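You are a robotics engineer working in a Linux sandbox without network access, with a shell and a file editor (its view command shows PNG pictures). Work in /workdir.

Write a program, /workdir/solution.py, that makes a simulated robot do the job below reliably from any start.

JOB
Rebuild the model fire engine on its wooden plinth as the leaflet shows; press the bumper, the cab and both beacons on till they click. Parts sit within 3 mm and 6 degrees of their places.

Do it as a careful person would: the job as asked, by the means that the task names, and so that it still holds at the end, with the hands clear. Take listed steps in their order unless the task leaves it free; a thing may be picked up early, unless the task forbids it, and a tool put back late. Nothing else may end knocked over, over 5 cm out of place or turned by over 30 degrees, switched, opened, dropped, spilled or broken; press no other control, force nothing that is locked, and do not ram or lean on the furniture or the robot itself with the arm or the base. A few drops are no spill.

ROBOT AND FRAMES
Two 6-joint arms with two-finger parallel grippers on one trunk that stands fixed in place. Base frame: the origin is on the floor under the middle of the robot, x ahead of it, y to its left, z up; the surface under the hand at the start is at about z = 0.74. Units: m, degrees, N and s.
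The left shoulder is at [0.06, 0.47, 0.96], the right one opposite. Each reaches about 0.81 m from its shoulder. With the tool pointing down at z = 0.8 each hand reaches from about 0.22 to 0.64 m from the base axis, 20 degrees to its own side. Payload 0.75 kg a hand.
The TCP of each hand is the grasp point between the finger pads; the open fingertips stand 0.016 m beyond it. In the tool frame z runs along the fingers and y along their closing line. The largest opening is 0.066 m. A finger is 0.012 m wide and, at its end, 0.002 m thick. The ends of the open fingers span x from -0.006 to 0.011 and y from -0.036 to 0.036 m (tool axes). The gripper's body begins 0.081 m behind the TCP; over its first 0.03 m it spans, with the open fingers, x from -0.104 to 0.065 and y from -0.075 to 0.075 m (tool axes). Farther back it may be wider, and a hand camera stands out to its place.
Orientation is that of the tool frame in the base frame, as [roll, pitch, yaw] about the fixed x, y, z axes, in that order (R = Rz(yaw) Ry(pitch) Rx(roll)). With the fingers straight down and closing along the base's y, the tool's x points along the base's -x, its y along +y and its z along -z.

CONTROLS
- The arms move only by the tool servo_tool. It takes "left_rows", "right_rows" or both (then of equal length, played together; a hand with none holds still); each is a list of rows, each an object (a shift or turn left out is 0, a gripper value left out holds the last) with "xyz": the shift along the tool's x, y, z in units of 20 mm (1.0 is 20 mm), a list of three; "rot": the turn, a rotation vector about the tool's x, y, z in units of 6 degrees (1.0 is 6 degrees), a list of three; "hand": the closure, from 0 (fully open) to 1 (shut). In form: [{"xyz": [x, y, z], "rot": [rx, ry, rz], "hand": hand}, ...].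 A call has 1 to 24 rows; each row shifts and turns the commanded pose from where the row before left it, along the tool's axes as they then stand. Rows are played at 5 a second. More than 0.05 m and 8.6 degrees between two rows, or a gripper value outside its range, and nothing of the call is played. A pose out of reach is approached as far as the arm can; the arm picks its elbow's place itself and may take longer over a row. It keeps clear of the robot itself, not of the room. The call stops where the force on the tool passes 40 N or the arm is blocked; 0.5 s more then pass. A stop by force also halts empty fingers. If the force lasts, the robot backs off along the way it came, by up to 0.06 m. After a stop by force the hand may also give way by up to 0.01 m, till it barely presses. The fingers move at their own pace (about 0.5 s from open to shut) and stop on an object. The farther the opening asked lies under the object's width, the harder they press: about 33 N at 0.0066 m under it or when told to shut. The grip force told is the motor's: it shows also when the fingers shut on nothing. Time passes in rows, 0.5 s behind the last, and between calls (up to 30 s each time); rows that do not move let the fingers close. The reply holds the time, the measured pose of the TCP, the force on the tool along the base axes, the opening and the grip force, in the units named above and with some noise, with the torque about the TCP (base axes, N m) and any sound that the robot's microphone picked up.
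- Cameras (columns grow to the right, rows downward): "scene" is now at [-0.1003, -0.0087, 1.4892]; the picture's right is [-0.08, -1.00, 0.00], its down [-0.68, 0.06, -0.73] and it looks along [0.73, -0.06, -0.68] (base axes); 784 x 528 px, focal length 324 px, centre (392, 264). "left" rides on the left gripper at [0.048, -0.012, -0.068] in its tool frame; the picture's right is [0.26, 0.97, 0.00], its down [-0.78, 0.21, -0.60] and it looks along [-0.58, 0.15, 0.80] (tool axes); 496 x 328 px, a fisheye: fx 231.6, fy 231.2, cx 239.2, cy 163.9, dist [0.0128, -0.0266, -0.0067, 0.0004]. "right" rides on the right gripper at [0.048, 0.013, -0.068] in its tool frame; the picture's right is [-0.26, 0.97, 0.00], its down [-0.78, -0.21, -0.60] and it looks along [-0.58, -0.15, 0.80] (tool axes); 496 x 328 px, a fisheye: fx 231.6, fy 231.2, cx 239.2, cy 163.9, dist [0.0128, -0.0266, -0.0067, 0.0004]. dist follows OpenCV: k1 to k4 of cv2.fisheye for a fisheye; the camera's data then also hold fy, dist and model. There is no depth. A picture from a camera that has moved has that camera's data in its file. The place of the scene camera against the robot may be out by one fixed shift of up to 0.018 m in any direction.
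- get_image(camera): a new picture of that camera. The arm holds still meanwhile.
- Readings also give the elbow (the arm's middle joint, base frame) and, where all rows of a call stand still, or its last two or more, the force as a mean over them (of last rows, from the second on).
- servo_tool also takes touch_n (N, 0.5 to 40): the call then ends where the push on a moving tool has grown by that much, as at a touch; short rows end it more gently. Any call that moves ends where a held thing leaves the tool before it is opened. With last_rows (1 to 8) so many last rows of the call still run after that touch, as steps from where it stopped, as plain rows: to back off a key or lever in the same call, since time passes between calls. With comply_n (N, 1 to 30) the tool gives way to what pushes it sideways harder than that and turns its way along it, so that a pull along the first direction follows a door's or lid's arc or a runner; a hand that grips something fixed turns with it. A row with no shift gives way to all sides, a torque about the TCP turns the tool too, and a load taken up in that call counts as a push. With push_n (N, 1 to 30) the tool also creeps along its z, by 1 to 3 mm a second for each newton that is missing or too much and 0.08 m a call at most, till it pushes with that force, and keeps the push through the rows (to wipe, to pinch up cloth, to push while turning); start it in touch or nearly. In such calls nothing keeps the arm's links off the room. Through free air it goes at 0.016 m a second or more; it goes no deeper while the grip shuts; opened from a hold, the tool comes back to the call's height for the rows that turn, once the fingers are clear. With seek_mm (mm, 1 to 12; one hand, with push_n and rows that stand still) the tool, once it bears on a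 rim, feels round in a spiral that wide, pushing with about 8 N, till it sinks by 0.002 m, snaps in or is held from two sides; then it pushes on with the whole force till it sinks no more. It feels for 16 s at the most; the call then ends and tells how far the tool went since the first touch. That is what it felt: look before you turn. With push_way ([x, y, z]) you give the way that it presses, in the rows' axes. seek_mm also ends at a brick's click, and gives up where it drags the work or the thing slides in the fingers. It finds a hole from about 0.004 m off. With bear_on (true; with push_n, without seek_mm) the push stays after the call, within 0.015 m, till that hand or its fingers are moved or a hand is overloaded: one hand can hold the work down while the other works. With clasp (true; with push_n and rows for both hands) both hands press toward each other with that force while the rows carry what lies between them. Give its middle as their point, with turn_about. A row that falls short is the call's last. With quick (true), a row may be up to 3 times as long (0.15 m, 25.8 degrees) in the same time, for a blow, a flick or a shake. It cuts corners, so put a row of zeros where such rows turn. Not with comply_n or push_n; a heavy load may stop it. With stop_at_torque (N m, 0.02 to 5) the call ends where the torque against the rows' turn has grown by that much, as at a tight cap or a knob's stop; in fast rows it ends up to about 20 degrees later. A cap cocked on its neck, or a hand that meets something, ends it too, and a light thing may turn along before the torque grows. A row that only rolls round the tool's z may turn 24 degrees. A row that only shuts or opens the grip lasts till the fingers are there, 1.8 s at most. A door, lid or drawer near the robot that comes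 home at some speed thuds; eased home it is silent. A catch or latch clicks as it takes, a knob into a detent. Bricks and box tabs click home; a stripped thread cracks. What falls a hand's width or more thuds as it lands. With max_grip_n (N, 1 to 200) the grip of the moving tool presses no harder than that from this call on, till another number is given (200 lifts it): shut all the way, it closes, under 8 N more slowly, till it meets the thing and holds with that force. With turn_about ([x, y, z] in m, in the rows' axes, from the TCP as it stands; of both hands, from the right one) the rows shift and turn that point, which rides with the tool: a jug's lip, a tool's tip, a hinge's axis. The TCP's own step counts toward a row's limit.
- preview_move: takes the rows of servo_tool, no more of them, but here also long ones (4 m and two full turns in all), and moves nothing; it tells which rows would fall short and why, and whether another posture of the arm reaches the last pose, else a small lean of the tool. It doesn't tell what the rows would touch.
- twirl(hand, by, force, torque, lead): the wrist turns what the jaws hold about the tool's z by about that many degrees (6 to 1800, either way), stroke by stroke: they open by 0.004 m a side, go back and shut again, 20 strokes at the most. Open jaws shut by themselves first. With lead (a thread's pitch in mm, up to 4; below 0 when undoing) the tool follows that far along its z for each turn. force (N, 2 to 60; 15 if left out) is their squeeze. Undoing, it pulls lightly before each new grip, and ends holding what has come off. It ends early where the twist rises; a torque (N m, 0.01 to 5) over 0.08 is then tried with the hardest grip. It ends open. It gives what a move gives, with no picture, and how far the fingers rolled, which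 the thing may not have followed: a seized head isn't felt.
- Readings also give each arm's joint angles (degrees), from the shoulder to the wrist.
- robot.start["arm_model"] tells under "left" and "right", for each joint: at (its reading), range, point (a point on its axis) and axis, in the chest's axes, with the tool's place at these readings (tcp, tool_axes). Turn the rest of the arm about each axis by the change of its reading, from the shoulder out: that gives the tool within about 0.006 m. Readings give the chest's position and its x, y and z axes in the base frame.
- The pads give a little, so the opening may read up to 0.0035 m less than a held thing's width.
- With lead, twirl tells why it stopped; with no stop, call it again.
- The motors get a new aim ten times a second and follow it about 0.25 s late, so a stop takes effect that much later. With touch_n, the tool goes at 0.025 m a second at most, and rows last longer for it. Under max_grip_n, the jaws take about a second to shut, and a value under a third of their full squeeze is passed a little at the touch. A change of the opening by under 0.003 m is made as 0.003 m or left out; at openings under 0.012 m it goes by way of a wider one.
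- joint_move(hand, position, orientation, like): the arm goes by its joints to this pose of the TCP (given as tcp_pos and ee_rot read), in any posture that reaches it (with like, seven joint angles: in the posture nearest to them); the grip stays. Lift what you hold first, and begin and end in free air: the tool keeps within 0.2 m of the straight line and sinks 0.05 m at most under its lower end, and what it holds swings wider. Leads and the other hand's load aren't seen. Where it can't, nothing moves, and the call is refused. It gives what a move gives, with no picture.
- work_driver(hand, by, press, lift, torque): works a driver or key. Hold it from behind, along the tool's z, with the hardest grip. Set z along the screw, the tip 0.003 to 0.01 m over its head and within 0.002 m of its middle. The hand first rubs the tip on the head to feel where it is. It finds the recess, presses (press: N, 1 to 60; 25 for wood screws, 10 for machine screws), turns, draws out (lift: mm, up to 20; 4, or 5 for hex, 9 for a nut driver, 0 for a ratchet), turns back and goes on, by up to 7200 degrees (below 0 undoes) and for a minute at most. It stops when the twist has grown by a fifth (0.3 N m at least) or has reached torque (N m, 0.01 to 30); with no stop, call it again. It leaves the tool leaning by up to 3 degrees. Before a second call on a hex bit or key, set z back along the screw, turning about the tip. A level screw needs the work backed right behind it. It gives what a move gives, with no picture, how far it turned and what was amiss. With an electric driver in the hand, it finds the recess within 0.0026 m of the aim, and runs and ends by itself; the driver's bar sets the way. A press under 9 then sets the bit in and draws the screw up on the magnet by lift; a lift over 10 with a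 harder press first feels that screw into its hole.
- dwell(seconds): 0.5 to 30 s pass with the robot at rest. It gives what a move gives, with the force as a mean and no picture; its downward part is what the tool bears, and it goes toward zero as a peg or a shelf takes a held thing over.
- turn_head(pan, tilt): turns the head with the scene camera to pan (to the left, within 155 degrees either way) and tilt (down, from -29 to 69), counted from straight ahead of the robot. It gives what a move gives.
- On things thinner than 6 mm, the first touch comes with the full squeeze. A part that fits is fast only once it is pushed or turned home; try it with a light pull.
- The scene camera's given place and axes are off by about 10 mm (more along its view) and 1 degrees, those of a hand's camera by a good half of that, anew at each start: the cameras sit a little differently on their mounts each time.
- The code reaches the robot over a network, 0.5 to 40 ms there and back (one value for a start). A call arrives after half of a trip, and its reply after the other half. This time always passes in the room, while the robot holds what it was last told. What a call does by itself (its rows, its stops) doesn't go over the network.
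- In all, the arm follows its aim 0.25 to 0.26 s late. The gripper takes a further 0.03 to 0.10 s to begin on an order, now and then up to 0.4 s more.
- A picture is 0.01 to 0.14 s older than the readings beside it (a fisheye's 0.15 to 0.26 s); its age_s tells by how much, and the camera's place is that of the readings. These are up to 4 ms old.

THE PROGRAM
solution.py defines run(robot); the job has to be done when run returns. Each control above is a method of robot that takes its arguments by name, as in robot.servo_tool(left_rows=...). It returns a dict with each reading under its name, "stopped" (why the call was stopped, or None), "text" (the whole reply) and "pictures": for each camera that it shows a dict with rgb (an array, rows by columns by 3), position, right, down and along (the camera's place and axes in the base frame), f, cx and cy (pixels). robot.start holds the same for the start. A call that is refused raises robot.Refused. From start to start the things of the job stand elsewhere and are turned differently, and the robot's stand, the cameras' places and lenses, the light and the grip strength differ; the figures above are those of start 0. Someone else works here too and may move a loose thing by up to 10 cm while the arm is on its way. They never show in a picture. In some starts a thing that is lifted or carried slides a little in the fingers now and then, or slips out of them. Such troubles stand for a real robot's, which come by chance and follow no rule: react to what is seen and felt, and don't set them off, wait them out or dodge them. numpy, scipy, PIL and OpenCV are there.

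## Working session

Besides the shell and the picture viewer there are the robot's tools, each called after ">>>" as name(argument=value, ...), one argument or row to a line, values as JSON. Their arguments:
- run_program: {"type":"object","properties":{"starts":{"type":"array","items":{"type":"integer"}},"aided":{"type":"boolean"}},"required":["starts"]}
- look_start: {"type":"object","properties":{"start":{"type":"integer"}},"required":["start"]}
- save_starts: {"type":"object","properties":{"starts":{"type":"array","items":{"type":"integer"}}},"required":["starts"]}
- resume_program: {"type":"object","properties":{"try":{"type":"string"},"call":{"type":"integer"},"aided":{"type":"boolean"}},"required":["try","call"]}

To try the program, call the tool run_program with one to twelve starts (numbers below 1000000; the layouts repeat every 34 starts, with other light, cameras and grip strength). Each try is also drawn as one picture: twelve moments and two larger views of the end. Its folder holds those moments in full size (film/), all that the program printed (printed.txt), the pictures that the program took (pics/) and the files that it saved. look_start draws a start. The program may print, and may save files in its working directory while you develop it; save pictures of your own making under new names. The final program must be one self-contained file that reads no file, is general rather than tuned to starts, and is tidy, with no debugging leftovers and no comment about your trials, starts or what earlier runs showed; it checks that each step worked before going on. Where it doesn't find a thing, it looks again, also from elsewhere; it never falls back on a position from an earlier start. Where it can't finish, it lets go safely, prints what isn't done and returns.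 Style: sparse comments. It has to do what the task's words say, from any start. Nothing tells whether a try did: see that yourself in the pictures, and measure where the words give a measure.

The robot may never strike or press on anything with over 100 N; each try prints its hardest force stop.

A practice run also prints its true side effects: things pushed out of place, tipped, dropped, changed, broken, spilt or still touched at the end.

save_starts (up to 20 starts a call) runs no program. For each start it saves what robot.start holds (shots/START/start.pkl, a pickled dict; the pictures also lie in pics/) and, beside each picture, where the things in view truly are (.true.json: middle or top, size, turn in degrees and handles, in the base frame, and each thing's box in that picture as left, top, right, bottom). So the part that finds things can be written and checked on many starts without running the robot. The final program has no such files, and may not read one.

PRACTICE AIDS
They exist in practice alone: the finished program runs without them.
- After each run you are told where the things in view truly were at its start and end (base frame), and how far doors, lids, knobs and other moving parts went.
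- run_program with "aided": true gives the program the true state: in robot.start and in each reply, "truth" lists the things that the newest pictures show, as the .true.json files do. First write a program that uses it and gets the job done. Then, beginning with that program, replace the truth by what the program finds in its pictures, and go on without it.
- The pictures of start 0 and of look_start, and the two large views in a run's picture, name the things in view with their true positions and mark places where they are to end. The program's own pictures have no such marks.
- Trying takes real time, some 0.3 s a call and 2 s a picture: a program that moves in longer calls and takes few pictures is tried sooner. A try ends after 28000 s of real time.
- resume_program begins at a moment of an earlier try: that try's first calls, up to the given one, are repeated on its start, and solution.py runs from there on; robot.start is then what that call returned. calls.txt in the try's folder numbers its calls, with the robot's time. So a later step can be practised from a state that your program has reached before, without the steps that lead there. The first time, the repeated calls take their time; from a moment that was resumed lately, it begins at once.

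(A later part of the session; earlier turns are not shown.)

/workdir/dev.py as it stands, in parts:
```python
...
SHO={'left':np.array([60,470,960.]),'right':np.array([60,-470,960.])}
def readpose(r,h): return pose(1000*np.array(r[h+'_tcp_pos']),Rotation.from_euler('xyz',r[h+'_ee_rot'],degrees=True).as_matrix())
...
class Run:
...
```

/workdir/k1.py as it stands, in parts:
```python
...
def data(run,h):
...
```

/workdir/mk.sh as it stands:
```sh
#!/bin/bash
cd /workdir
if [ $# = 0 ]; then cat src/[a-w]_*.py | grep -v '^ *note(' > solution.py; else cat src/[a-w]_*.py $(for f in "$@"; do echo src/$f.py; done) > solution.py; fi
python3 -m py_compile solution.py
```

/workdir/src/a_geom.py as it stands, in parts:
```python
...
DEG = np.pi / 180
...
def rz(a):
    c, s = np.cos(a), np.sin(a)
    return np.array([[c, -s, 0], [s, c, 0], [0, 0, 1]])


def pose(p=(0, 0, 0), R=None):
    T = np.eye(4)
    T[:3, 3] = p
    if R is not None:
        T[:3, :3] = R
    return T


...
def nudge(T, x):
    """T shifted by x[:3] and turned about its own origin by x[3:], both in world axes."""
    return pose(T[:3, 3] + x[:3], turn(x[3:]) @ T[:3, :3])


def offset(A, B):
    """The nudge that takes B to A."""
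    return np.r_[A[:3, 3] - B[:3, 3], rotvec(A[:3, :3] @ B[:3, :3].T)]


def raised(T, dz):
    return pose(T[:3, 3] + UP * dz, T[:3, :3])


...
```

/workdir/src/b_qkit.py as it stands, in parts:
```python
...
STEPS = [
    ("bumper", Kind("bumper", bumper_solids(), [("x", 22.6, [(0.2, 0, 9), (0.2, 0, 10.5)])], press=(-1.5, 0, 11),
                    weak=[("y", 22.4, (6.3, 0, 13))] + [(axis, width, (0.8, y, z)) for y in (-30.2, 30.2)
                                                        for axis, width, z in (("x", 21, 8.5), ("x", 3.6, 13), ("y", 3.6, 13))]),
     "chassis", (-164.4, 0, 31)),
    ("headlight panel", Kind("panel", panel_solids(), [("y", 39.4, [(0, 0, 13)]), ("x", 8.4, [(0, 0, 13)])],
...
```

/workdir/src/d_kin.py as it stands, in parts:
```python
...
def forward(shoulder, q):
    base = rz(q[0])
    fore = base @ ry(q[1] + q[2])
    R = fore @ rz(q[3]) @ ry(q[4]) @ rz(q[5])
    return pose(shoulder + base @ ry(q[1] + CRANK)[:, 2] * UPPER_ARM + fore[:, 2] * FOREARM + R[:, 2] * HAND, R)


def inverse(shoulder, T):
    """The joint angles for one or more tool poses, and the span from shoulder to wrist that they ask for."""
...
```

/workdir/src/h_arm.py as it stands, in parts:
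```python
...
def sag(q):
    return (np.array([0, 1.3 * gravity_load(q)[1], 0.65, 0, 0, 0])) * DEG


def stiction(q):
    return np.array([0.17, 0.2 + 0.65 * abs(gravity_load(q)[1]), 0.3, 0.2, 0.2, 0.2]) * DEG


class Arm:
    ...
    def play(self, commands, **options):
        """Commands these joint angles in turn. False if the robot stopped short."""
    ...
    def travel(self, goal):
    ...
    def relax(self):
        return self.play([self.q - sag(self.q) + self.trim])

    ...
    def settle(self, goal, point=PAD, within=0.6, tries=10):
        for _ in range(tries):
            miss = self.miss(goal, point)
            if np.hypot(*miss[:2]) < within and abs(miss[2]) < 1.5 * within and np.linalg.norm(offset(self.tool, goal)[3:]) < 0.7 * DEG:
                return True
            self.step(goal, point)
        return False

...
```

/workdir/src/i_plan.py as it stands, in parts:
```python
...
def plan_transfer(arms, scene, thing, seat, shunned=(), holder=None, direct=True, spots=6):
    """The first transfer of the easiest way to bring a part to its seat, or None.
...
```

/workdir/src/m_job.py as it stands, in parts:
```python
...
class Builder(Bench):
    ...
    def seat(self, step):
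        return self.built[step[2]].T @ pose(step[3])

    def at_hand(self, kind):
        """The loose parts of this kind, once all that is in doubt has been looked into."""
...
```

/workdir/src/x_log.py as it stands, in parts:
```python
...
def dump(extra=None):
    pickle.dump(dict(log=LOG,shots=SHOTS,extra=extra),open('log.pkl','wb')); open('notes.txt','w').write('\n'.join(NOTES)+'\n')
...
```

```bash
cd /workdir && cat > /tmp/a4.py <<'E'
from dev import *
d=pickle.load(open('runs/024_start124/ramp.pkl','rb'))
for j in range(5):
    x=[r for r in d if r[0]==j]; q0=x[0][2]
    print('joint',j,'q',q0/DEG,'stiction',stiction(q0)[j]/DEG)
    print(' cmd ',' '.join('%5.2f'%((r[1]+sag(q0)-q0)[j]/DEG) for r in x))
    print(' q   ',' '.join('%5.2f'%((r[2]-q0)[j]/DEG) for r in x))
    print(' others max',np.abs(np.array([r[2]-q0 for r in x])).max(0)/DEG)
E
./py /tmp/a4.py
```

```text
joint 0 q [-41.08  49.13  52.39  11.18  71.77 -61.9 ] stiction 0.17
 cmd   0.11  0.15  0.19  0.22  0.26  0.30  0.33  0.37  0.41  0.44  0.48  0.52  0.55  0.59 -0.01 -0.04 -0.08 -0.11 -0.15 -0.19 -0.22 -0.26 -0.29 -0.33 -0.36 -0.40 -0.43 -0.47 -0.50 -0.54 -0.57 -0.61 -0.01
 q     0.00  0.01  0.01 -0.01 -0.01  0.05  0.10  0.12  0.12  0.13  0.13  0.13  0.23  0.24  0.03  0.01 -0.00 -0.07 -0.11 -0.11 -0.27 -0.27 -0.27 -0.33 -0.33 -0.33 -0.39 -0.45 -0.43 -0.44 -0.47 -0.49 -0.10
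 others max [0.49 0.16 0.31 0.21 0.72 0.4 ]
joint 1 q [-41.09  49.19  52.6   11.38  71.18 -62.42] stiction 0.8387966198136401
 cmd   0.34  0.44  0.53  0.63  0.73  0.83  0.93  1.03  1.12  1.22  1.32  1.42  1.52  1.62  0.02 -0.08 -0.17 -0.27 -0.36 -0.45 -0.55 -0.64 -0.74 -0.83 -0.92 -1.02 -1.11 -1.21 -1.30 -1.39 -1.49 -1.58  0.02
 q     0.00  0.00 -0.01  0.00 -0.04  0.02 -0.00  0.06  0.09  0.34  0.30  0.37  0.67  0.92  0.93  0.87  0.75  0.77  0.49  0.49  0.49  0.46  0.43  0.38 -0.12 -0.13 -0.11 -0.23 -0.16 -0.23 -0.25 -0.54 -0.58
 others max [0.05 0.93 0.55 0.21 0.74 0.36]
joint 2 q [-41.08  49.21  52.45  11.29  71.81 -61.97] stiction 0.3
 cmd   0.30  0.37  0.44  0.51  0.57  0.64  0.71  0.78  0.84  0.91  0.98  1.05  1.12  1.18  0.08  0.02 -0.05 -0.11 -0.18 -0.24 -0.30 -0.37 -0.43 -0.50 -0.56 -0.63 -0.69 -0.76 -0.82 -0.89 -0.95 -1.02  0.08
 q     0.00  0.18  0.15  0.33  0.35  0.39  0.80  0.78  0.78  0.78  0.70  0.96  1.00  1.35  0.46  0.40  0.31  0.20  0.03 -0.49 -0.65 -0.74 -0.76 -0.81 -0.81 -0.85 -0.70 -0.70 -0.70 -0.67 -0.77 -0.91 -0.14
 others max [0.08 0.15 1.35 0.23 0.72 0.23]
joint 3 q [-41.06  49.06  52.7   11.36  70.99 -61.99] stiction 0.2
 cmd   0.20  0.26  0.32  0.39  0.45  0.51  0.57  0.63  0.69  0.75  0.82  0.88  0.94  1.00  0.00 -0.06 -0.12 -0.18 -0.23 -0.29 -0.35 -0.41 -0.47 -0.53 -0.59 -0.65 -0.70 -0.76 -0.82 -0.88 -0.94 -1.00  0.00
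 q     0.00 -0.04 -0.05 -0.05  0.62  0.62  0.62  0.62  0.62  0.62  0.62  0.62  0.87  0.86  0.26  0.26  0.26  0.26 -0.24 -0.24 -0.24 -0.28 -0.27 -0.23 -0.46 -0.46 -0.60 -0.60 -0.60 -0.60 -0.70 -0.70 -0.33
 others max [0.06 0.25 0.32 0.87 0.35 0.31]
joint 4 q [-41.14  49.27  52.13  11.59  72.21 -61.88] stiction 0.2
 cmd   0.34  0.40  0.47  0.53  0.59  0.65  0.71  0.77  0.83  0.90  0.96  1.02  1.08  1.14  0.14  0.08  0.02 -0.03 -0.09 -0.15 -0.21 -0.27 -0.33 -0.39 -0.45 -0.51 -0.56 -0.62 -0.68 -0.74 -0.80 -0.86  0.14
 q     0.00 -0.05 -0.07 -0.08 -0.25 -0.25  0.31  0.34  0.32  0.20  0.16  0.18  0.18  0.24 -0.07 -0.04 -0.14 -0.05  0.03 -0.25 -0.20 -0.28 -0.28 -0.18 -0.28 -0.30 -0.37 -0.39 -0.61 -0.63 -0.63 -0.63 -0.66
 others max [0.06 0.31 0.81 0.28 0.66 0.34]
```

```bash
cd /workdir && cat > /tmp/a4.py <<'E'
from dev import *
d=pickle.load(open('runs/024_start124/ramp.pkl','rb'))
for j in (0,3):
    x=[r for r in d if r[0]==j]; q0=x[0][2]
    print('joint',j, (x[0][1]+sag(q0)-q0)/DEG)
    for k in range(6): print(' q%d  '%k,' '.join('%5.2f'%((r[2]-q0)[k]/DEG) for r in x))
    for k in (1,3,5): print(' r%d  '%k,' '.join('%5.1f'%(r[3][k]) for r in x))
    print(' t   ',' '.join('%5.1f'%(t) for t in np.diff([r[5] for r in x])))
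E
./py /tmp/a4.py
```

```text
joint 0 [ 0.11  0.06 -0.06  0.04 -0.13 -0.02]
 q0    0.00  0.01  0.01 -0.01 -0.01  0.05  0.10  0.12  0.12  0.13  0.13  0.13  0.23  0.24  0.03  0.01 -0.00 -0.07 -0.11 -0.11 -0.27 -0.27 -0.27 -0.33 -0.33 -0.33 -0.39 -0.45 -0.43 -0.44 -0.47 -0.49 -0.10
 q1    0.00  0.01  0.04 -0.09 -0.06 -0.06 -0.02 -0.01 -0.05 -0.07 -0.07 -0.04 -0.02 -0.04 -0.08 -0.12 -0.13 -0.15 -0.15 -0.16 -0.03 -0.03 -0.03 -0.00 -0.00 -0.11 -0.09 -0.02 -0.11 -0.13 -0.13 -0.15 -0.12
 q2    0.00 -0.06 -0.15 -0.03 -0.11 -0.15 -0.20 -0.26 -0.18 -0.17 -0.17 -0.27 -0.31 -0.28 -0.19 -0.04  0.01  0.04  0.04  0.04 -0.21 -0.22 -0.22 -0.28 -0.28 -0.07 -0.14 -0.28  0.15  0.19  0.21  0.25  0.25
 q3    0.00 -0.00 -0.01  0.02  0.03  0.01  0.01 -0.00  0.10  0.08  0.08  0.07  0.07  0.07  0.08  0.08  0.09  0.09  0.09  0.09  0.09  0.09  0.09  0.09  0.09  0.05  0.07  0.07  0.03  0.03  0.03  0.03 -0.21
 q4    0.00  0.05  0.11 -0.04  0.03  0.04  0.04  0.09  0.00 -0.02 -0.02  0.06  0.07  0.05 -0.20 -0.32 -0.35 -0.35 -0.37 -0.36 -0.23 -0.21 -0.21 -0.18 -0.18 -0.36 -0.29 -0.20 -0.66 -0.67 -0.69 -0.72 -0.72
 q5    0.00  0.02  0.03  0.10  0.01  0.18  0.23  0.26  0.23 -0.05 -0.05 -0.03 -0.03 -0.02 -0.14 -0.09 -0.10 -0.18 -0.11 -0.10 -0.15 -0.14 -0.14 -0.20 -0.20 -0.20 -0.35 -0.40 -0.34 -0.35 -0.38 -0.31  0.14
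 r1    49.2  49.2  49.2  49.2  49.2  49.2  49.2  49.2  49.2  49.2  49.2  49.2  49.2  49.2  49.2  49.2  49.2  49.2  49.2  49.2  49.2  49.2  49.2  49.2  49.2  49.2  49.2  49.2  49.2  49.1  49.1  49.1  49.1
 r3    52.3  52.3  52.3  52.1  52.1  52.1  52.0  52.0  52.0  52.0  51.9  51.9  51.9  51.9  52.0  52.1  52.1  52.1  52.1  52.1  52.1  52.1  52.1  52.1  52.1  52.1  52.1  52.1  52.4  52.4  52.4  52.4  52.4
 r5    71.8  71.8  71.8  71.9  71.9  71.9  71.9  71.9  71.9  71.9  71.9  71.9  71.9  71.9  71.6  71.6  71.6  71.6  71.6  71.6  71.6  71.6  71.6  71.6  71.6  71.6  71.6  71.6  71.2  71.1  71.1  71.1  71.1
 t      0.7   0.7   0.7   0.8   0.7   0.7   0.7   0.8   0.7   0.7   0.8   0.7   0.7   0.7   0.8   0.7   0.7   0.7   0.7   0.8   0.7   0.7   0.8   0.7   0.7   0.7   0.8   0.7   0.7   0.7   0.8   0.7
joint 3 [ 0.    0.01  0.01  0.2  -0.01 -0.  ]
 q0    0.00 -0.00 -0.00  0.00 -0.02 -0.02 -0.02 -0.02 -0.02 -0.02 -0.02 -0.02 -0.03 -0.03 -0.01 -0.02 -0.02 -0.02 -0.03 -0.02 -0.02  0.00 -0.00 -0.02 -0.04 -0.04 -0.04 -0.05 -0.05 -0.04 -0.02 -0.02 -0.06
 q1    0.00 -0.11 -0.07 -0.09 -0.05 -0.05 -0.05 -0.04 -0.04 -0.04 -0.07 -0.07 -0.06 -0.08 -0.09 -0.08 -0.08 -0.07 -0.18 -0.16 -0.16 -0.24 -0.25 -0.17 -0.14 -0.11 -0.20 -0.18 -0.19 -0.21 -0.18 -0.18 -0.18
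 q2    0.00  0.19  0.12  0.15  0.04  0.04  0.04 -0.00 -0.00 -0.00  0.02  0.02  0.01  0.05  0.03 -0.01 -0.01 -0.05  0.15  0.11  0.11  0.27  0.32  0.16  0.09  0.01  0.08  0.05  0.10  0.13  0.08  0.08  0.09
 q3    0.00 -0.04 -0.05 -0.05  0.62  0.62  0.62  0.62  0.62  0.62  0.62  0.62  0.87  0.86  0.26  0.26  0.26  0.26 -0.24 -0.24 -0.24 -0.28 -0.27 -0.23 -0.46 -0.46 -0.60 -0.60 -0.60 -0.60 -0.70 -0.70 -0.33
 q4    0.00 -0.17 -0.13 -0.15 -0.16 -0.16 -0.16 -0.12 -0.12 -0.12 -0.13 -0.13 -0.09 -0.13 -0.10 -0.07 -0.07 -0.03 -0.19 -0.17 -0.17 -0.32 -0.35 -0.18  0.09  0.13 -0.32 -0.31 -0.34 -0.35 -0.29 -0.29 -0.28
 q5    0.00 -0.00  0.00  0.01 -0.31 -0.31 -0.31 -0.31 -0.31 -0.31 -0.30 -0.30 -0.10 -0.00  0.02  0.02  0.02  0.02  0.06  0.07  0.07 -0.01 -0.02 -0.04  0.01  0.02 -0.02 -0.02 -0.04 -0.03  0.02  0.02 -0.04
 r1    49.1  49.1  49.1  49.1  49.1  49.1  49.1  49.1  49.1  49.1  49.1  49.0  49.0  49.0  49.0  49.0  49.0  49.0  49.0  49.0  49.0  49.0  49.0  49.0  49.0  49.0  49.0  49.0  49.0  49.0  49.0  49.0  49.0
 r3    52.6  52.6  52.6  52.6  52.7  52.7  52.7  52.7  52.7  52.7  52.7  52.7  52.7  52.7  52.7  52.7  52.7  52.7  52.7  52.7  52.7  52.7  52.7  52.7  52.7  52.7  52.6  52.6  52.6  52.7  52.7  52.7  52.7
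 r5    71.0  71.0  70.9  70.9  70.8  70.8  70.8  70.8  70.8  70.8  70.8  70.8  70.9  70.9  70.9  70.9  70.9  70.9  70.9  70.8  70.8  70.8  70.8  70.8  71.0  71.0  70.8  70.7  70.7  70.7  70.7  70.7  70.7
 t      0.8   0.7   0.7   0.8   0.7   0.7   0.7   0.8   0.7   0.7   0.7   0.8   0.7   0.7   0.7   0.8   0.7   0.7   0.7   0.8   0.7   0.7   0.7   0.8   0.7   0.7   0.7   0.8   0.7   0.7   0.8   0.7
```

```bash
cd /workdir && cat > /tmp/a5.py <<'E'
from dev import *
r=Run('024_start124')
L=[x for x in r.log if x[0]=='servo_tool']
for n,kw,d in L[-70:-45]:
    T=readpose(d,'left'); q=np.array(d['left_joint angles'])[[0,1,3,4,5,6]]
    qi=inverse(SHO['left'],T)[0]/DEG
    print(d['left_joint angles'],d['left_tcp_pos'],d['left_ee_rot'],d['left_elbow'],(qi-q*[-1,1,1,1,1,1]).round(2))
E
./py /tmp/a5.py
```

```text
[41.1, 49.1, 0.0, 52.7, -12.0, 70.8, 62.2] [0.5276, 0.1144, 0.8564] [-179.2, 13.7, -161.9] [0.26, 0.295, 1.1108] [   0.02   -0.09    0.04   23.99    0.03 -124.49]
[41.1, 49.1, 0.0, 52.7, -12.0, 70.8, 62.2] [0.5276, 0.1144, 0.8564] [-179.2, 13.7, -161.9] [0.2599, 0.2952, 1.112] [   0.02   -0.09    0.04   23.99    0.03 -124.49]
[41.1, 49.1, 0.0, 52.7, -12.0, 70.8, 62.2] [0.5276, 0.1144, 0.8564] [-179.2, 13.7, -161.9] [0.2599, 0.2952, 1.112] [   0.02   -0.09    0.04   23.99    0.03 -124.49]
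[41.1, 49.1, 0.0, 52.7, -12.0, 70.8, 62.2] [0.5276, 0.1143, 0.8565] [-179.2, 13.7, -161.9] [0.2599, 0.2952, 1.112] [   0.02   -0.08   -0.01   23.99    0.06 -124.49]
[41.1, 49.1, 0.0, 52.7, -12.0, 70.8, 62.2] [0.5276, 0.1143, 0.8565] [-179.2, 13.7, -161.9] [0.2599, 0.2952, 1.112] [   0.02   -0.08   -0.01   23.99    0.06 -124.49]
[41.1, 49.1, 0.0, 52.7, -12.0, 70.8, 62.2] [0.5276, 0.1143, 0.8565] [-179.2, 13.7, -161.9] [0.2599, 0.2952, 1.112] [   0.02   -0.08   -0.01   23.99    0.06 -124.49]
[41.1, 49.1, 0.0, 52.7, -12.0, 70.8, 62.2] [0.5276, 0.1144, 0.8566] [-179.2, 13.7, -161.9] [0.2599, 0.2952, 1.112] [   0.02   -0.1     0.02   23.99    0.06 -124.49]
[41.1, 49.0, 0.0, 52.7, -12.0, 70.8, 62.2] [0.5276, 0.1144, 0.8566] [-179.2, 13.7, -161.9] [0.26, 0.296, 1.112] [   0.02   -0.      0.02   23.99    0.06 -124.49]
[41.1, 49.0, 0.0, 52.7, -12.2, 70.9, 62.0] [0.528, 0.1149, 0.8568] [-179.4, 13.9, -162.2] [0.26, 0.296, 1.112] [   0.01    0.      0.01   24.44   -0.01 -124.09]
[41.1, 49.0, 0.0, 52.7, -12.2, 70.9, 61.9] [0.528, 0.1149, 0.8568] [-179.4, 13.9, -162.3] [0.26, 0.296, 1.112] [   0.01   -0.02    0.05   24.42   -0.04 -123.89]
[41.1, 49.0, 0.0, 52.7, -11.6, 70.9, 61.9] [0.5268, 0.1137, 0.8566] [-179.1, 13.4, -162.1] [0.26, 0.296, 1.112] [   0.03   -0.03    0.03   23.23   -0.01 -123.87]
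[41.1, 49.0, 0.0, 52.7, -11.6, 70.9, 61.9] [0.5268, 0.1136, 0.8567] [-179.1, 13.4, -162.1] [0.26, 0.296, 1.112] [   0.02   -0.02   -0.01   23.23    0.02 -123.87]
[41.1, 49.0, 0.0, 52.7, -11.6, 70.9, 61.9] [0.5268, 0.1136, 0.8567] [-179.1, 13.4, -162.1] [0.26, 0.296, 1.112] [   0.02   -0.02   -0.01   23.23    0.02 -123.87]
[41.1, 49.0, 0.0, 52.7, -11.6, 70.9, 61.9] [0.5268, 0.1135, 0.8568] [-179.1, 13.4, -162.1] [0.26, 0.296, 1.112] [   0.02   -0.     -0.06   23.23    0.05 -123.87]
[41.1, 49.0, 0.0, 52.7, -11.0, 70.9, 61.8] [0.5255, 0.1124, 0.8565] [-178.8, 13.0, -162.0] [0.26, 0.296, 1.112] [   0.01   -0.11    0.15   22.12   -0.1  -123.73]
[41.1, 49.0, 0.0, 52.7, -11.0, 70.8, 61.8] [0.5256, 0.1124, 0.8565] [-178.8, 13.0, -162.0] [0.26, 0.296, 1.112] [   0.02   -0.09    0.11   22.12    0.02 -123.72]
[41.1, 49.0, 0.0, 52.7, -11.0, 70.8, 61.8] [0.5256, 0.1124, 0.8565] [-178.8, 13.0, -162.0] [0.26, 0.296, 1.112] [   0.02   -0.09    0.11   22.12    0.02 -123.72]
[41.1, 49.0, 0.0, 52.7, -11.1, 70.8, 61.9] [0.5256, 0.1125, 0.8565] [-178.7, 13.0, -161.9] [0.26, 0.296, 1.112] [   0.04   -0.17    0.27   22.19   -0.13 -123.9 ]
[41.1, 49.0, 0.0, 52.7, -11.1, 70.8, 61.9] [0.5255, 0.1125, 0.8564] [-178.7, 13.0, -161.9] [0.26, 0.296, 1.112] [   0.04   -0.19    0.31   22.19   -0.16 -123.91]
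[41.1, 49.0, 0.0, 52.7, -11.1, 70.8, 61.9] [0.5255, 0.1125, 0.8564] [-178.8, 13.0, -161.9] [0.26, 0.296, 1.112] [   0.02   -0.11    0.16   22.24    0.   -123.93]
[41.1, 49.0, 0.0, 52.7, -10.9, 71.0, 61.9] [0.5244, 0.1123, 0.8562] [-178.9, 12.7, -161.9] [0.26, 0.296, 1.112] [  -0.     -0.08    0.09   21.81    0.07 -123.87]
[41.1, 49.0, 0.0, 52.7, -10.9, 71.0, 61.9] [0.5245, 0.1122, 0.8563] [-178.9, 12.7, -161.9] [0.26, 0.296, 1.112] [  -0.     -0.04    0.01   21.8     0.12 -123.86]
[41.1, 49.0, 0.0, 52.6, -10.7, 70.8, 61.9] [0.5252, 0.1109, 0.8569] [-178.4, 12.8, -161.8] [0.26, 0.296, 1.112] [   0.     -0.13    0.18   21.46   -0.14 -123.91]
[41.1, 49.0, 0.0, 52.6, -10.7, 70.7, 61.9] [0.5252, 0.1108, 0.8569] [-178.4, 12.8, -161.8] [0.26, 0.296, 1.112] [  -0.01   -0.11    0.15   21.46   -0.02 -123.91]
[41.1, 49.0, 0.0, 52.6, -10.7, 70.7, 61.9] [0.5251, 0.1108, 0.8568] [-178.4, 12.8, -161.8] [0.26, 0.296, 1.112] [  -0.01   -0.13    0.2    21.46   -0.05 -123.92]
```

```bash
cd /workdir && cat > /tmp/a4.py <<'E'
from dev import *
d=pickle.load(open('runs/024_start124/ramp.pkl','rb'))
for j in (1,2,4):
    x=[r for r in d if r[0]==j]
    C=np.array([r[1] for r in x])/DEG; R=np.array([r[3] for r in x])[:,[0,1,3,4,5,6]]*[-1,1,1,-1,1,-1]
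    print('joint',j,'sag',sag(x[0][2])/DEG)
    print(' cmd ',' '.join('%5.2f'%(c[j]-C[0,j]) for c in C))
    for k in range(6): print(' q-c%d'%k,' '.join('%5.1f'%v for v in (R-C[0])[:,k]))
E
./py /tmp/a4.py
```

```text
joint 1 sag [0.   1.28 0.65 0.   0.   0.  ]
 cmd   0.00  0.10  0.20  0.30  0.39  0.49  0.59  0.69  0.79  0.89  0.98  1.08  1.18  1.28 -0.32 -0.41 -0.51 -0.60 -0.70 -0.79 -0.88 -0.98 -1.07 -1.17 -1.26 -1.36 -1.45 -1.54 -1.64 -1.73 -1.83 -1.92 -0.32
 q-c0  -0.0  -0.0  -0.0  -0.0  -0.0  -0.0  -0.0  -0.0  -0.0  -0.0  -0.0  -0.0  -0.0  -0.0  -0.0  -0.0  -0.0  -0.0  -0.0  -0.0  -0.0  -0.0  -0.0  -0.0  -0.0  -0.0  -0.0  -0.0  -0.0  -0.0  -0.0  -0.0  -0.0
 q-c1   1.1   1.1   1.1   1.1   1.1   1.1   1.1   1.1   1.2   1.4   1.4   1.4   1.8   2.0   2.0   2.0   2.0   1.9   1.6   1.6   1.6   1.6   1.5   1.5   1.0   1.0   0.9   0.9   0.9   0.9   0.9   0.6   0.5
 q-c2   0.7   0.9   0.9   0.8   0.8   0.8   0.8   0.8   0.8   0.8   0.8   0.8   0.7   0.5   0.5   0.5   0.5   0.4   0.5   0.5   0.5   0.4   0.3   0.3   0.5   0.5   0.5   0.5   0.5   0.2   0.2   0.2   0.4
 q-c3  -0.1  -0.1  -0.1  -0.1  -0.1  -0.1  -0.1  -0.2  -0.2  -0.2  -0.2  -0.2  -0.2  -0.2  -0.1  -0.1  -0.1  -0.1  -0.1  -0.1  -0.2  -0.2  -0.2  -0.2  -0.1  -0.1  -0.1  -0.1  -0.1  -0.1  -0.1  -0.2  -0.1
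 q-c4  -0.4  -0.5  -0.5  -0.2  -0.2  -0.3  -0.6  -0.5  -0.5  -0.1  -0.2  -0.3  -0.4  -0.1   0.0  -0.1   0.0   0.0  -0.4  -0.4  -0.2   0.0   0.2   0.3  -0.4  -0.4  -0.4  -0.2  -0.1   0.3   0.3   0.0  -0.3
 q-c5  -0.0  -0.1  -0.1  -0.1  -0.1  -0.2  -0.3   0.2   0.2   0.2   0.2   0.2   0.1   0.1   0.1   0.1   0.1   0.1   0.1   0.1   0.1   0.1   0.1   0.1  -0.1  -0.1  -0.1  -0.1  -0.1  -0.1  -0.1   0.3   0.3
joint 2 sag [0.   1.28 0.65 0.   0.   0.  ]
 cmd   0.00  0.07  0.14  0.20  0.27  0.34  0.41  0.47  0.54  0.61  0.68  0.74  0.81  0.88 -0.22 -0.28 -0.35 -0.41 -0.48 -0.54 -0.61 -0.67 -0.74 -0.80 -0.87 -0.93 -1.00 -1.06 -1.13 -1.19 -1.26 -1.32 -0.22
 q-c0  -0.0  -0.0  -0.0  -0.0  -0.0  -0.0  -0.0  -0.0  -0.0  -0.0  -0.0  -0.0  -0.0  -0.0  -0.0  -0.0  -0.0  -0.0  -0.0  -0.0  -0.0  -0.0  -0.0  -0.0  -0.0  -0.0  -0.0  -0.0  -0.0  -0.0  -0.0  -0.0  -0.0
 q-c1   1.4   1.4   1.4   1.4   1.4   1.4   1.4   1.4   1.4   1.4   1.3   1.3   1.3   1.3   1.3   1.3   1.3   1.3   1.3   1.3   1.3   1.3   1.3   1.3   1.3   1.3   1.3   1.3   1.3   1.3   1.3   1.3   1.3
 q-c2   0.2   0.2   0.2   0.7   0.7   0.8   1.1   1.0   1.0   1.1   1.2   1.2   1.2   1.5   0.6   0.5   0.5   0.4   0.2  -0.3  -0.5  -0.5  -0.6  -0.6  -0.6  -0.6  -0.6  -0.6  -0.6  -0.6  -0.6  -0.6   0.1
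 q-c3   0.0   0.0   0.0   0.0   0.0   0.0   0.0   0.0   0.0   0.0   0.0   0.0   0.0   0.0   0.0   0.0   0.0   0.0   0.0  -0.1  -0.1  -0.1  -0.1  -0.1  -0.1  -0.1   0.1   0.2   0.2   0.2  -0.1  -0.1  -0.1
 q-c4   0.0  -0.1  -0.2  -0.4  -0.5  -0.5  -0.1  -0.1  -0.1  -0.1  -0.3  -0.3  -0.3  -0.6  -0.3  -0.3  -0.2   0.0   0.0   0.3   0.5   0.4   0.5   0.5   0.4   0.4   0.0   0.0   0.0   0.0   0.0   0.0  -0.3
 q-c5   0.1   0.1   0.1  -0.0  -0.0  -0.0  -0.1  -0.1  -0.1  -0.1  -0.1  -0.1  -0.1  -0.1  -0.0  -0.0  -0.0  -0.0  -0.0  -0.0   0.1   0.1   0.1   0.1   0.1   0.1  -0.0  -0.1  -0.1  -0.1  -0.1  -0.1  -0.1
joint 4 sag [0.   1.28 0.65 0.   0.   0.  ]
 cmd   0.00  0.06  0.12  0.18  0.25  0.31  0.37  0.43  0.49  0.55  0.62  0.68  0.74  0.80 -0.20 -0.26 -0.32 -0.38 -0.44 -0.49 -0.55 -0.61 -0.67 -0.73 -0.79 -0.85 -0.91 -0.96 -1.02 -1.08 -1.14 -1.20 -0.20
 q-c0   0.0   0.0   0.0   0.0   0.0   0.0   0.0   0.0   0.0   0.0   0.0   0.0   0.0   0.0   0.0   0.0   0.0   0.0   0.0  -0.1  -0.1  -0.1  -0.1  -0.1  -0.1  -0.1  -0.1  -0.1  -0.1  -0.1  -0.1  -0.1  -0.1
 q-c1   1.3   1.3   1.2   1.2   1.2   1.2   1.2   1.2   1.2   1.2   1.2   1.2   1.1   1.1   1.1   1.1   1.1   1.1   1.1   1.1   1.1   1.1   1.1   1.1   1.1   1.1   1.1   1.1   1.1   1.1   1.1   1.1   1.1
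 q-c2   0.7   0.7   0.8   0.8   1.0   1.0   1.0   1.0   1.0   1.2   1.2   1.2   1.2   1.2   1.2   1.2   1.1   0.8   0.7   0.7   0.7   0.7   0.7   0.6   0.6   0.6   0.3   0.3   0.3   0.3   0.4   0.4   0.6
 q-c3  -0.0  -0.0  -0.0  -0.0  -0.0  -0.0  -0.2  -0.2  -0.2  -0.2  -0.2  -0.2  -0.2  -0.2  -0.1  -0.1  -0.1  -0.2  -0.2   0.1   0.1   0.1   0.1   0.1   0.1   0.1   0.1   0.1   0.1   0.1   0.1   0.1   0.1
 q-c4  -0.4  -0.4  -0.4  -0.4  -0.4  -0.4  -0.0  -0.0  -0.0  -0.0  -0.0  -0.0  -0.0  -0.0  -0.3  -0.3  -0.3  -0.2  -0.2  -0.5  -0.5  -0.5  -0.5  -0.5  -0.5  -0.5  -0.5  -0.7  -0.8  -0.8  -0.9  -0.9  -0.9
 q-c5   0.0   0.0   0.0   0.0  -0.1  -0.1   0.0   0.0   0.0   0.0   0.0   0.0   0.0   0.0   0.0   0.0   0.0   0.0   0.0  -0.3  -0.3  -0.3  -0.3  -0.2  -0.1   0.0   0.1   0.1   0.1   0.1   0.1   0.1   0.1
```

```bash
cd /workdir && cat > /tmp/a6.py <<'E'
from dev import *
d=pickle.load(open('runs/024_start124/ramp.pkl','rb'))
r=Run('024_start124'); byt={x[2]['time']:x[2] for x in r.log if x[0]=='servo_tool'}
def jac(q):
    T=forward(SHO['left'],q); return np.array([offset(forward(SHO['left'],q+e),T) for e in np.eye(6)*1e-5]).T*1e5
for j in (1,2,4,3):
    x=[r for r in d if r[0]==j]
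    C=np.array([r[1] for r in x])/DEG; R=np.array([r[3] for r in x])[:,[0,1,3,4,5,6]]*[-1,1,1,-1,1,-1]
    tau=np.array([jac(q*DEG).T@np.r_[np.array(byt[r[5]]['left_force'])/1000,byt[r[5]]['left_wrist_torque']] for q,r in zip(R,x)])
    print('joint',j)
    print(' cmd ',' '.join('%5.2f'%(c[j]-C[0,j]) for c in C))
    for k in ((1,2,4) if j!=3 else (0,3,5)):
        print(' q-c%d'%k,' '.join('%5.1f'%v for v in (R-C)[:,k]))
        print(' tau%d'%k,' '.join('%5.2f'%v for v in tau[:,k]))
E
./py /tmp/a6.py
```

```text
joint 1
 cmd   0.00  0.10  0.20  0.30  0.39  0.49  0.59  0.69  0.79  0.89  0.98  1.08  1.18  1.28 -0.32 -0.41 -0.51 -0.60 -0.70 -0.79 -0.88 -0.98 -1.07 -1.17 -1.26 -1.36 -1.45 -1.54 -1.64 -1.73 -1.83 -1.92 -0.32
 q-c1   1.1   1.0   0.9   0.8   0.7   0.6   0.5   0.4   0.4   0.5   0.4   0.3   0.6   0.7   2.3   2.4   2.5   2.5   2.3   2.3   2.4   2.5   2.5   2.6   2.2   2.3   2.3   2.4   2.5   2.6   2.7   2.5   0.8
 tau1 -2.30 -1.88 -1.31  1.05 -0.48 -0.74 -2.26  0.93 -0.70  1.72 -0.35 -0.25  1.76  2.04  0.80  2.98  2.70  3.17 -0.02  1.41  1.96  3.19  4.32  3.91 -1.85  1.85  1.62  2.39  2.60  3.70  3.37 -0.25 -2.67
 q-c2   0.7   0.9   0.9   0.8   0.8   0.8   0.8   0.8   0.8   0.8   0.8   0.8   0.7   0.5   0.5   0.5   0.5   0.4   0.5   0.5   0.5   0.4   0.3   0.3   0.5   0.5   0.5   0.5   0.5   0.2   0.2   0.2   0.4
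 tau2 -4.01 -3.63 -1.44  2.24  0.76  0.05 -2.40  2.86  0.96  4.10  1.36  1.81  4.87  4.44 -2.46  0.42  0.56  0.89 -4.78 -1.96 -1.19  1.58  2.33  1.89 -6.37 -0.33 -1.49 -0.29 -0.11  2.45  1.75 -5.00 -3.18
 q-c4  -0.4  -0.5  -0.5  -0.2  -0.2  -0.3  -0.6  -0.5  -0.5  -0.1  -0.2  -0.3  -0.4  -0.1   0.0  -0.1   0.0   0.0  -0.4  -0.4  -0.2   0.0   0.2   0.3  -0.4  -0.4  -0.4  -0.2  -0.1   0.3   0.3   0.0  -0.3
 tau4 -2.61 -2.42 -0.62  1.66  1.07  0.59 -1.07  2.16  1.26  3.06  1.70  2.07  3.77  3.23 -2.64 -1.12 -0.96 -0.85 -4.57 -2.75 -2.32 -0.19 -0.01 -0.24 -5.16 -1.34 -2.41 -1.63 -1.56  0.38 -0.14 -4.60 -1.65
joint 2
 cmd   0.00  0.07  0.14  0.20  0.27  0.34  0.41  0.47  0.54  0.61  0.68  0.74  0.81  0.88 -0.22 -0.28 -0.35 -0.41 -0.48 -0.54 -0.61 -0.67 -0.74 -0.80 -0.87 -0.93 -1.00 -1.06 -1.13 -1.19 -1.26 -1.32 -0.22
 q-c1   1.4   1.4   1.4   1.4   1.4   1.4   1.4   1.4   1.4   1.4   1.3   1.3   1.3   1.3   1.3   1.3   1.3   1.3   1.3   1.3   1.3   1.3   1.3   1.3   1.3   1.3   1.3   1.3   1.3   1.3   1.3   1.3   1.3
 tau1  1.46 -1.58 -1.12 -2.11 -2.01 -1.48  2.65  1.30 -0.53 -0.95 -1.94 -1.69 -1.81 -2.05  3.01  3.47  2.85  3.04  3.22  2.91  2.72  1.75  3.05  1.33 -0.45  0.64 -1.48  0.05 -0.64 -0.45  0.47  0.21 -2.11
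 q-c2   0.2   0.1   0.1   0.5   0.4   0.5   0.7   0.5   0.5   0.5   0.5   0.4   0.4   0.6   0.8   0.8   0.8   0.8   0.7   0.2   0.1   0.2   0.1   0.2   0.3   0.3   0.4   0.5   0.5   0.6   0.6   0.7   0.3
 tau2  2.59 -3.43 -2.43 -4.63 -4.29 -3.76  3.55  1.51 -1.60 -1.61 -4.36 -3.75 -3.54 -4.55  3.99  4.50  3.98  4.03  4.60  4.69  4.74  3.12  4.65  2.30 -0.43  0.83 -2.96 -1.15 -1.63 -1.68 -0.19 -0.52 -4.22
 q-c4   0.0  -0.1  -0.2  -0.4  -0.5  -0.5  -0.1  -0.1  -0.1  -0.1  -0.3  -0.3  -0.3  -0.6  -0.3  -0.3  -0.2   0.0   0.0   0.3   0.5   0.4   0.5   0.5   0.4   0.4   0.0   0.0   0.0   0.0   0.0   0.0  -0.3
 tau4  1.77 -2.41 -1.72 -3.30 -3.01 -2.75  1.98  0.78 -1.12 -0.92 -3.08 -2.62 -2.38 -3.22  2.25  2.51  2.31  2.26  2.72  3.00  3.17  2.25  2.92  1.57 -0.04  0.54 -2.01 -1.19 -1.29 -1.44 -0.27 -0.45 -3.00
joint 4
 cmd   0.00  0.06  0.12  0.18  0.25  0.31  0.37  0.43  0.49  0.55  0.62  0.68  0.74  0.80 -0.20 -0.26 -0.32 -0.38 -0.44 -0.49 -0.55 -0.61 -0.67 -0.73 -0.79 -0.85 -0.91 -0.96 -1.02 -1.08 -1.14 -1.20 -0.20
 q-c1   1.3   1.3   1.2   1.2   1.2   1.2   1.2   1.2   1.2   1.2   1.2   1.2   1.1   1.1   1.1   1.1   1.1   1.1   1.1   1.1   1.1   1.1   1.1   1.1   1.1   1.1   1.1   1.1   1.1   1.1   1.1   1.1   1.1
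 tau1 -1.83 -1.86 -1.57 -1.66 -1.97 -1.52  2.00 -0.49 -0.76 -1.85 -2.10  0.42 -0.87 -1.34  0.74  0.72  2.89  2.81  2.62 -0.35  0.74 -0.06 -0.45  0.84  0.27 -0.36  0.98  1.90 -0.80 -0.25 -0.74 -0.99 -2.25
 q-c2   0.7   0.7   0.8   0.8   1.0   1.0   1.0   1.0   1.0   1.2   1.2   1.2   1.2   1.2   1.2   1.2   1.1   0.8   0.7   0.7   0.7   0.7   0.7   0.6   0.6   0.6   0.3   0.3   0.3   0.3   0.4   0.4   0.6
 tau2 -4.21 -4.12 -3.74 -3.74 -4.58 -3.72  1.78 -2.34 -2.41 -4.83 -4.77 -0.99 -4.07 -4.15 -0.22 -0.08  4.42  4.33  4.14 -0.47  1.14 -0.79 -1.10  1.96  0.37 -0.24  2.03  3.20 -1.09 -0.75 -0.78 -1.14 -4.06
 q-c4  -0.4  -0.5  -0.6  -0.6  -0.7  -0.8  -0.4  -0.5  -0.5  -0.6  -0.7  -0.7  -0.8  -0.8  -0.1  -0.1  -0.0   0.1   0.2  -0.1   0.0   0.1   0.1   0.2   0.2   0.3   0.4   0.2   0.2   0.2   0.2   0.3  -0.7
 tau4 -3.15 -3.04 -2.81 -2.76 -3.34 -2.81  0.63 -2.00 -1.94 -3.63 -3.45 -1.32 -3.56 -3.39 -0.42 -0.24  2.93  2.66  2.59 -0.10  0.84 -0.58 -0.72  1.60  0.38  0.12  1.58  2.16 -0.52 -0.45 -0.24 -0.44 -2.93
joint 3
 cmd   0.00  0.06  0.12  0.18  0.25  0.31  0.37  0.43  0.49  0.55  0.62  0.68  0.74  0.80 -0.20 -0.26 -0.32 -0.38 -0.44 -0.49 -0.55 -0.61 -0.67 -0.73 -0.79 -0.85 -0.91 -0.96 -1.02 -1.08 -1.14 -1.20 -0.20
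 q-c0  -0.0  -0.0  -0.0  -0.0  -0.0  -0.0  -0.0  -0.0  -0.0  -0.0  -0.0  -0.0  -0.0  -0.0  -0.0  -0.0  -0.0  -0.0  -0.0  -0.0  -0.0  -0.0  -0.0  -0.0  -0.0  -0.0  -0.0  -0.0  -0.0  -0.0  -0.0  -0.0  -0.0
 tau0  0.67  0.38 -0.26 -0.32 -0.01 -0.23  0.46 -0.18 -0.08 -0.41 -0.60 -0.43  0.35  0.60 -0.20  0.27  0.15  0.04 -0.23  0.19 -0.22 -0.07  0.22 -0.40  0.84  0.47 -0.12 -0.04 -0.40 -0.82 -0.65 -0.12  0.46
 q-c3  -0.3  -0.3  -0.4  -0.5   0.2   0.1   0.1   0.0  -0.1  -0.1  -0.2  -0.2  -0.1  -0.2   0.2   0.3   0.4   0.4  -0.1  -0.1  -0.0   0.1   0.2   0.3   0.1   0.2   0.0   0.1   0.2   0.2   0.3   0.3  -0.4
 tau3 -0.11  0.05  0.11  0.00  0.20  0.06 -0.04 -0.21  0.02 -0.05 -0.20 -0.13 -0.17 -0.11  0.02  0.11  0.12  0.12 -0.01  0.15 -0.00  0.06  0.14 -0.01  0.07 -0.00  0.26  0.30  0.24  0.03  0.04  0.24 -0.12
 q-c5   0.1   0.1   0.1   0.1  -0.2  -0.2  -0.2  -0.2  -0.2  -0.2  -0.2  -0.2  -0.0   0.1   0.1   0.1   0.1   0.1   0.2   0.2   0.2   0.1   0.1   0.1   0.1   0.1   0.1   0.1   0.1   0.1   0.1   0.1   0.1
 tau5 -0.02  0.02 -0.03  0.00 -0.03 -0.01 -0.04 -0.01 -0.05 -0.01 -0.04 -0.07 -0.03 -0.07  0.02  0.03  0.02  0.06 -0.07 -0.00 -0.04 -0.08 -0.02  0.00  0.00  0.03  0.04  0.02  0.07  0.02  0.03  0.03 -0.05
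```

```bash
cd /workdir && cat > src/y1.py <<'E'
RESUME=('023_start124',305)
def EXPERIMENT(b):
    arm=b.arms[0]; data=[]
    plan=plan_transfer(b.arms,b.scene,b.at_hand(STEPS[3][1])[0],b.seat(STEPS[3]))
    goal=raised(plan.goal@plan.grasp,45)
    arm.travel(goal); arm.settle(goal)
    tri=np.r_[np.arange(0,21),np.arange(19,-21,-1),np.arange(-19,1)]/20
    rad=np.array([.75,-.66,0]); tan=np.array([.66,.75,0])
    def go(tag,Ts):
        arm.play([inverse(arm.shoulder,T)[0] for T in Ts]); data.append((tag,inverse(arm.shoulder,Ts[-1])[0],arm.reply))
    arm.relax(); T0=arm.told
    for u in range(10): go('still',[T0])
    for u in tri: go('roll',[T0@pose(R=rz(u*1.5*DEG))])
    for u in tri: go('pitch',[nudge(T0,np.r_[0,0,0,tan*u*1.2*DEG])])
    for u in tri: go('radial',[nudge(T0,np.r_[rad*u*4,0,0,0])])
    for u in tri:
        T=nudge(T0,np.r_[0,0,0,tan*u*1.2*DEG]); go('kick',[T@pose(R=rz(2*DEG)),T])
    pickle.dump(data,open('ramp.pkl','wb'))
E
./mk.sh x_log y1
```

```text
(no output)
```

>>> resume_program(
  try="023_start124",
  call=305,
  aided=false,
)

```text
start 124: the program ran to its end; ended at 682 s after 337 calls; force stops 0; side effects: none; picture: runs/025_start124/film.png
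truly, at the start (base frame, m): fire engine chassis middle [0.495, -0.054, 0.784], turned -89.0 degrees; headlight panel middle [0.501, 0.283, 0.757], turned 137.0 degrees; brass bell middle [0.627, 0.247, 0.748], turned -48.0 degrees; siren middle [0.485, 0.171, 0.758], turned -73.0 degrees; cab interior middle [0.334, 0.357, 0.765], turned -51.0 degrees; engine cover middle [0.305, 0.208, 0.761], turned -106.0 degrees; tool locker middle [0.662, -0.337, 0.747], turned 59.0 degrees; yellow ladder middle [0.486, -0.371, 0.755], turned -58.0 degrees; boom cradle middle [0.387, -0.351, 0.767], turned -70.0 degrees; boom turret middle [0.357, -0.294, 0.764], turned -52.0 degrees; main boom middle [0.369, -0.046, 0.758], turned 88.0 degrees; basket boom middle [0.315, -0.07, 0.754], turned -88.0 degrees; rescue basket middle [0.367, -0.413, 0.76], turned 27.0 degrees; front bumper middle [0.506, 0.209, 0.756], turned -93.0 degrees; fire engine cab middle [0.583, 0.344, 0.778], turned 66.0 degrees; amber beacon middle [0.366, 0.194, 0.755], turned -38.0 degrees
truly, at the end (base frame, m): fire engine chassis middle [0.495, -0.054, 0.784], turned -89.0 degrees; headlight panel middle [0.494, 0.104, 0.8], turned -89.0 degrees; brass bell middle [0.627, 0.247, 0.748], turned -48.0 degrees; siren middle [0.464, 0.109, 0.8], turned -88.0 degrees; cab interior middle [0.334, 0.357, 0.765], turned -51.0 degrees; engine cover middle [0.305, 0.207, 0.761], turned -106.0 degrees; tool locker middle [0.662, -0.337, 0.747], turned 59.0 degrees; yellow ladder middle [0.486, -0.371, 0.755], turned -58.0 degrees; boom cradle middle [0.387, -0.351, 0.767], turned -70.0 degrees; boom turret middle [0.357, -0.294, 0.764], turned -52.0 degrees; main boom middle [0.369, -0.046, 0.758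], turned 88.0 degrees; basket boom middle [0.315, -0.07, 0.754], turned -88.0 degrees; rescue basket middle [0.367, -0.413, 0.76], turned 27.0 degrees; front bumper middle [0.494, 0.11, 0.788], turned -89.0 degrees; fire engine cab middle [0.583, 0.344, 0.778], turned 66.0 degrees; amber beacon middle [0.366, 0.194, 0.755], turned -38.0 degrees
built 3 calls 642 pictures 0 troubles []
```

```bash
cd /workdir && cat > /tmp/a7.py <<'E'
from dev import *
d=pickle.load(open('runs/%s/ramp.pkl'%sys.argv[1],'rb'))
tags=list(dict.fromkeys(r[0] for r in d)); W,H=1500,170
im=np.full((H*len(tags),W,3),255,np.uint8)
cols=[(0,0,0),(200,0,0),(0,160,0),(200,140,0),(0,0,255),(200,0,200)]
for i,tag in enumerate(tags):
    x=[r for r in d if r[0]==tag]
    C=np.array([r[1] for r in x])/DEG; R=np.array([r[2]['left_joint angles'] for r in x])[:,[0,1,3,4,5,6]]*[-1,1,1,-1,1,-1]
    E=R-C-sag(C[0]*DEG)/DEG
    cv2.putText(im,tag,(5,i*H+15),0,.5,(0,0,0))
    for k in range(6):
        for y in (-.5,0,.5): cv2.line(im,(k*250,int(i*H+H/2-y*80)),(k*250+245,int(i*H+H/2-y*80)),(200,200,200))
        pts=np.c_[k*250+np.arange(len(x))*245/len(x),i*H+H/2-E[:,k]*80].astype(np.int32); cv2.polylines(im,[pts],False,cols[k],1,cv2.LINE_AA)
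        pts=np.c_[k*250+np.arange(len(x))*245/len(x),i*H+H/2-(C-C[0])[:,k]*30].astype(np.int32); cv2.polylines(im,[pts],False,(150,150,150),1,cv2.LINE_AA)
cv2.imwrite('v/a.png',im[:,:,::-1])
E
./py /tmp/a7.py 025_start124
```

```text
(no output)
```

View /workdir/v/a.png

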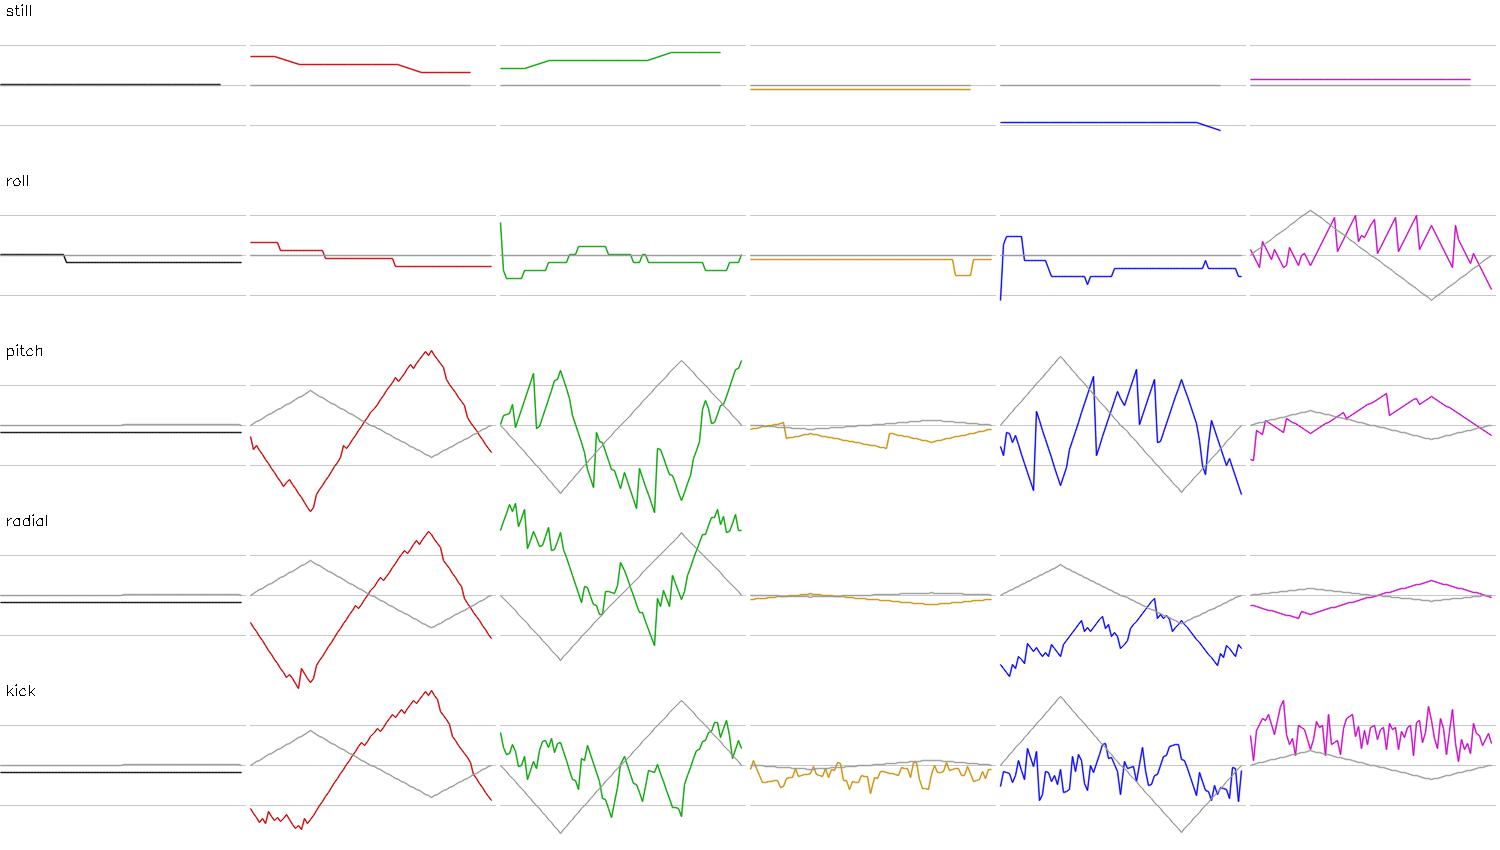

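```bash
cd /workdir && cat > src/y1.py <<'E'
RESUME=('023_start124',305)
def EXPERIMENT(b):
    arm=b.arms[0]; data=[]
    plan=plan_transfer(b.arms,b.scene,b.at_hand(STEPS[3][1])[0],b.seat(STEPS[3]))
    goal=raised(plan.goal@plan.grasp,45)
    arm.travel(goal); arm.settle(goal)
    tri=np.r_[np.arange(0,13),np.arange(11,-13,-1),np.arange(-11,1)]/12
    def go(tag,qs):
        arm.play(qs); data.append((tag,qs[-1],arm.reply))
    arm.relax(); q0=inverse(arm.shoulder,arm.told)[0]; e=np.eye(6)*DEG
    for k in (1.4,):
        for j,amp in ((0,.6),(1,1.8),(2,1.2),(3,1.0),(4,1.0)):
            for u in tri: q=q0+e[j]*u*amp; go('q%d k%.1f'%(j,k),[q+k*e[5],q])
    for u in tri: q=q0+e[4]*u; go('q4 k3',[q+3*e[5],q])
    for u in tri: q=q0+e[4]*u; go('q4 k1.4 x2',[q+1.4*e[5],q-1.4*e[5],q])
    pickle.dump(data,open('ramp.pkl','wb'))
E
./mk.sh x_log y1
cat > /tmp/a7.py <<'E'
from dev import *
d=pickle.load(open('runs/%s/ramp.pkl'%sys.argv[1],'rb'))
tags=list(dict.fromkeys(r[0] for r in d)); W,H=1500,150
im=np.full((H*len(tags),W,3),255,np.uint8)
cols=[(0,0,0),(200,0,0),(0,160,0),(200,140,0),(0,0,255),(200,0,200)]
def fused(r):
    q=np.array(r['left_joint angles'])[[0,1,3,4,5,6]]*[-1,1,1,-1,1,-1]*DEG; T=forward(SHO['left'],q)
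    J=np.array([offset(forward(SHO['left'],q+e),T) for e in np.eye(6)*1e-5]).T*1e5; w=1/np.r_[[.1]*3,[.05*DEG]*3]
    return q+np.linalg.lstsq(np.vstack([J*w[:,None],np.eye(6)/(.035*DEG)]),np.r_[w*offset(readpose(r,'left'),T),np.zeros(6)],rcond=None)[0]
for i,tag in enumerate(tags):
    x=[r for r in d if r[0]==tag]
    C=np.array([r[1] for r in x])/DEG; R=np.array([fused(r[2]) for r in x])/DEG
    E=R-C-sag(C[0]*DEG)/DEG
    cv2.putText(im,tag,(5,i*H+15),0,.5,(0,0,0))
    for k in range(6):
        for y in (-.5,0,.5): cv2.line(im,(k*250,int(i*H+H/2-y*80)),(k*250+245,int(i*H+H/2-y*80)),(200,200,200))
        pts=np.c_[k*250+np.arange(len(x))*245/len(x),i*H+H/2-E[:,k]*80].astype(np.int32); cv2.polylines(im,[pts],False,cols[k],1,cv2.LINE_AA)
        pts=np.c_[k*250+np.arange(len(x))*245/len(x),i*H+H/2-(C-C[0])[:,k]*30].astype(np.int32); cv2.polylines(im,[pts],False,(150,150,150),1,cv2.LINE_AA)
cv2.imwrite('v/a.png',im[:,:,::-1])
E
```

```text
(no output)
```

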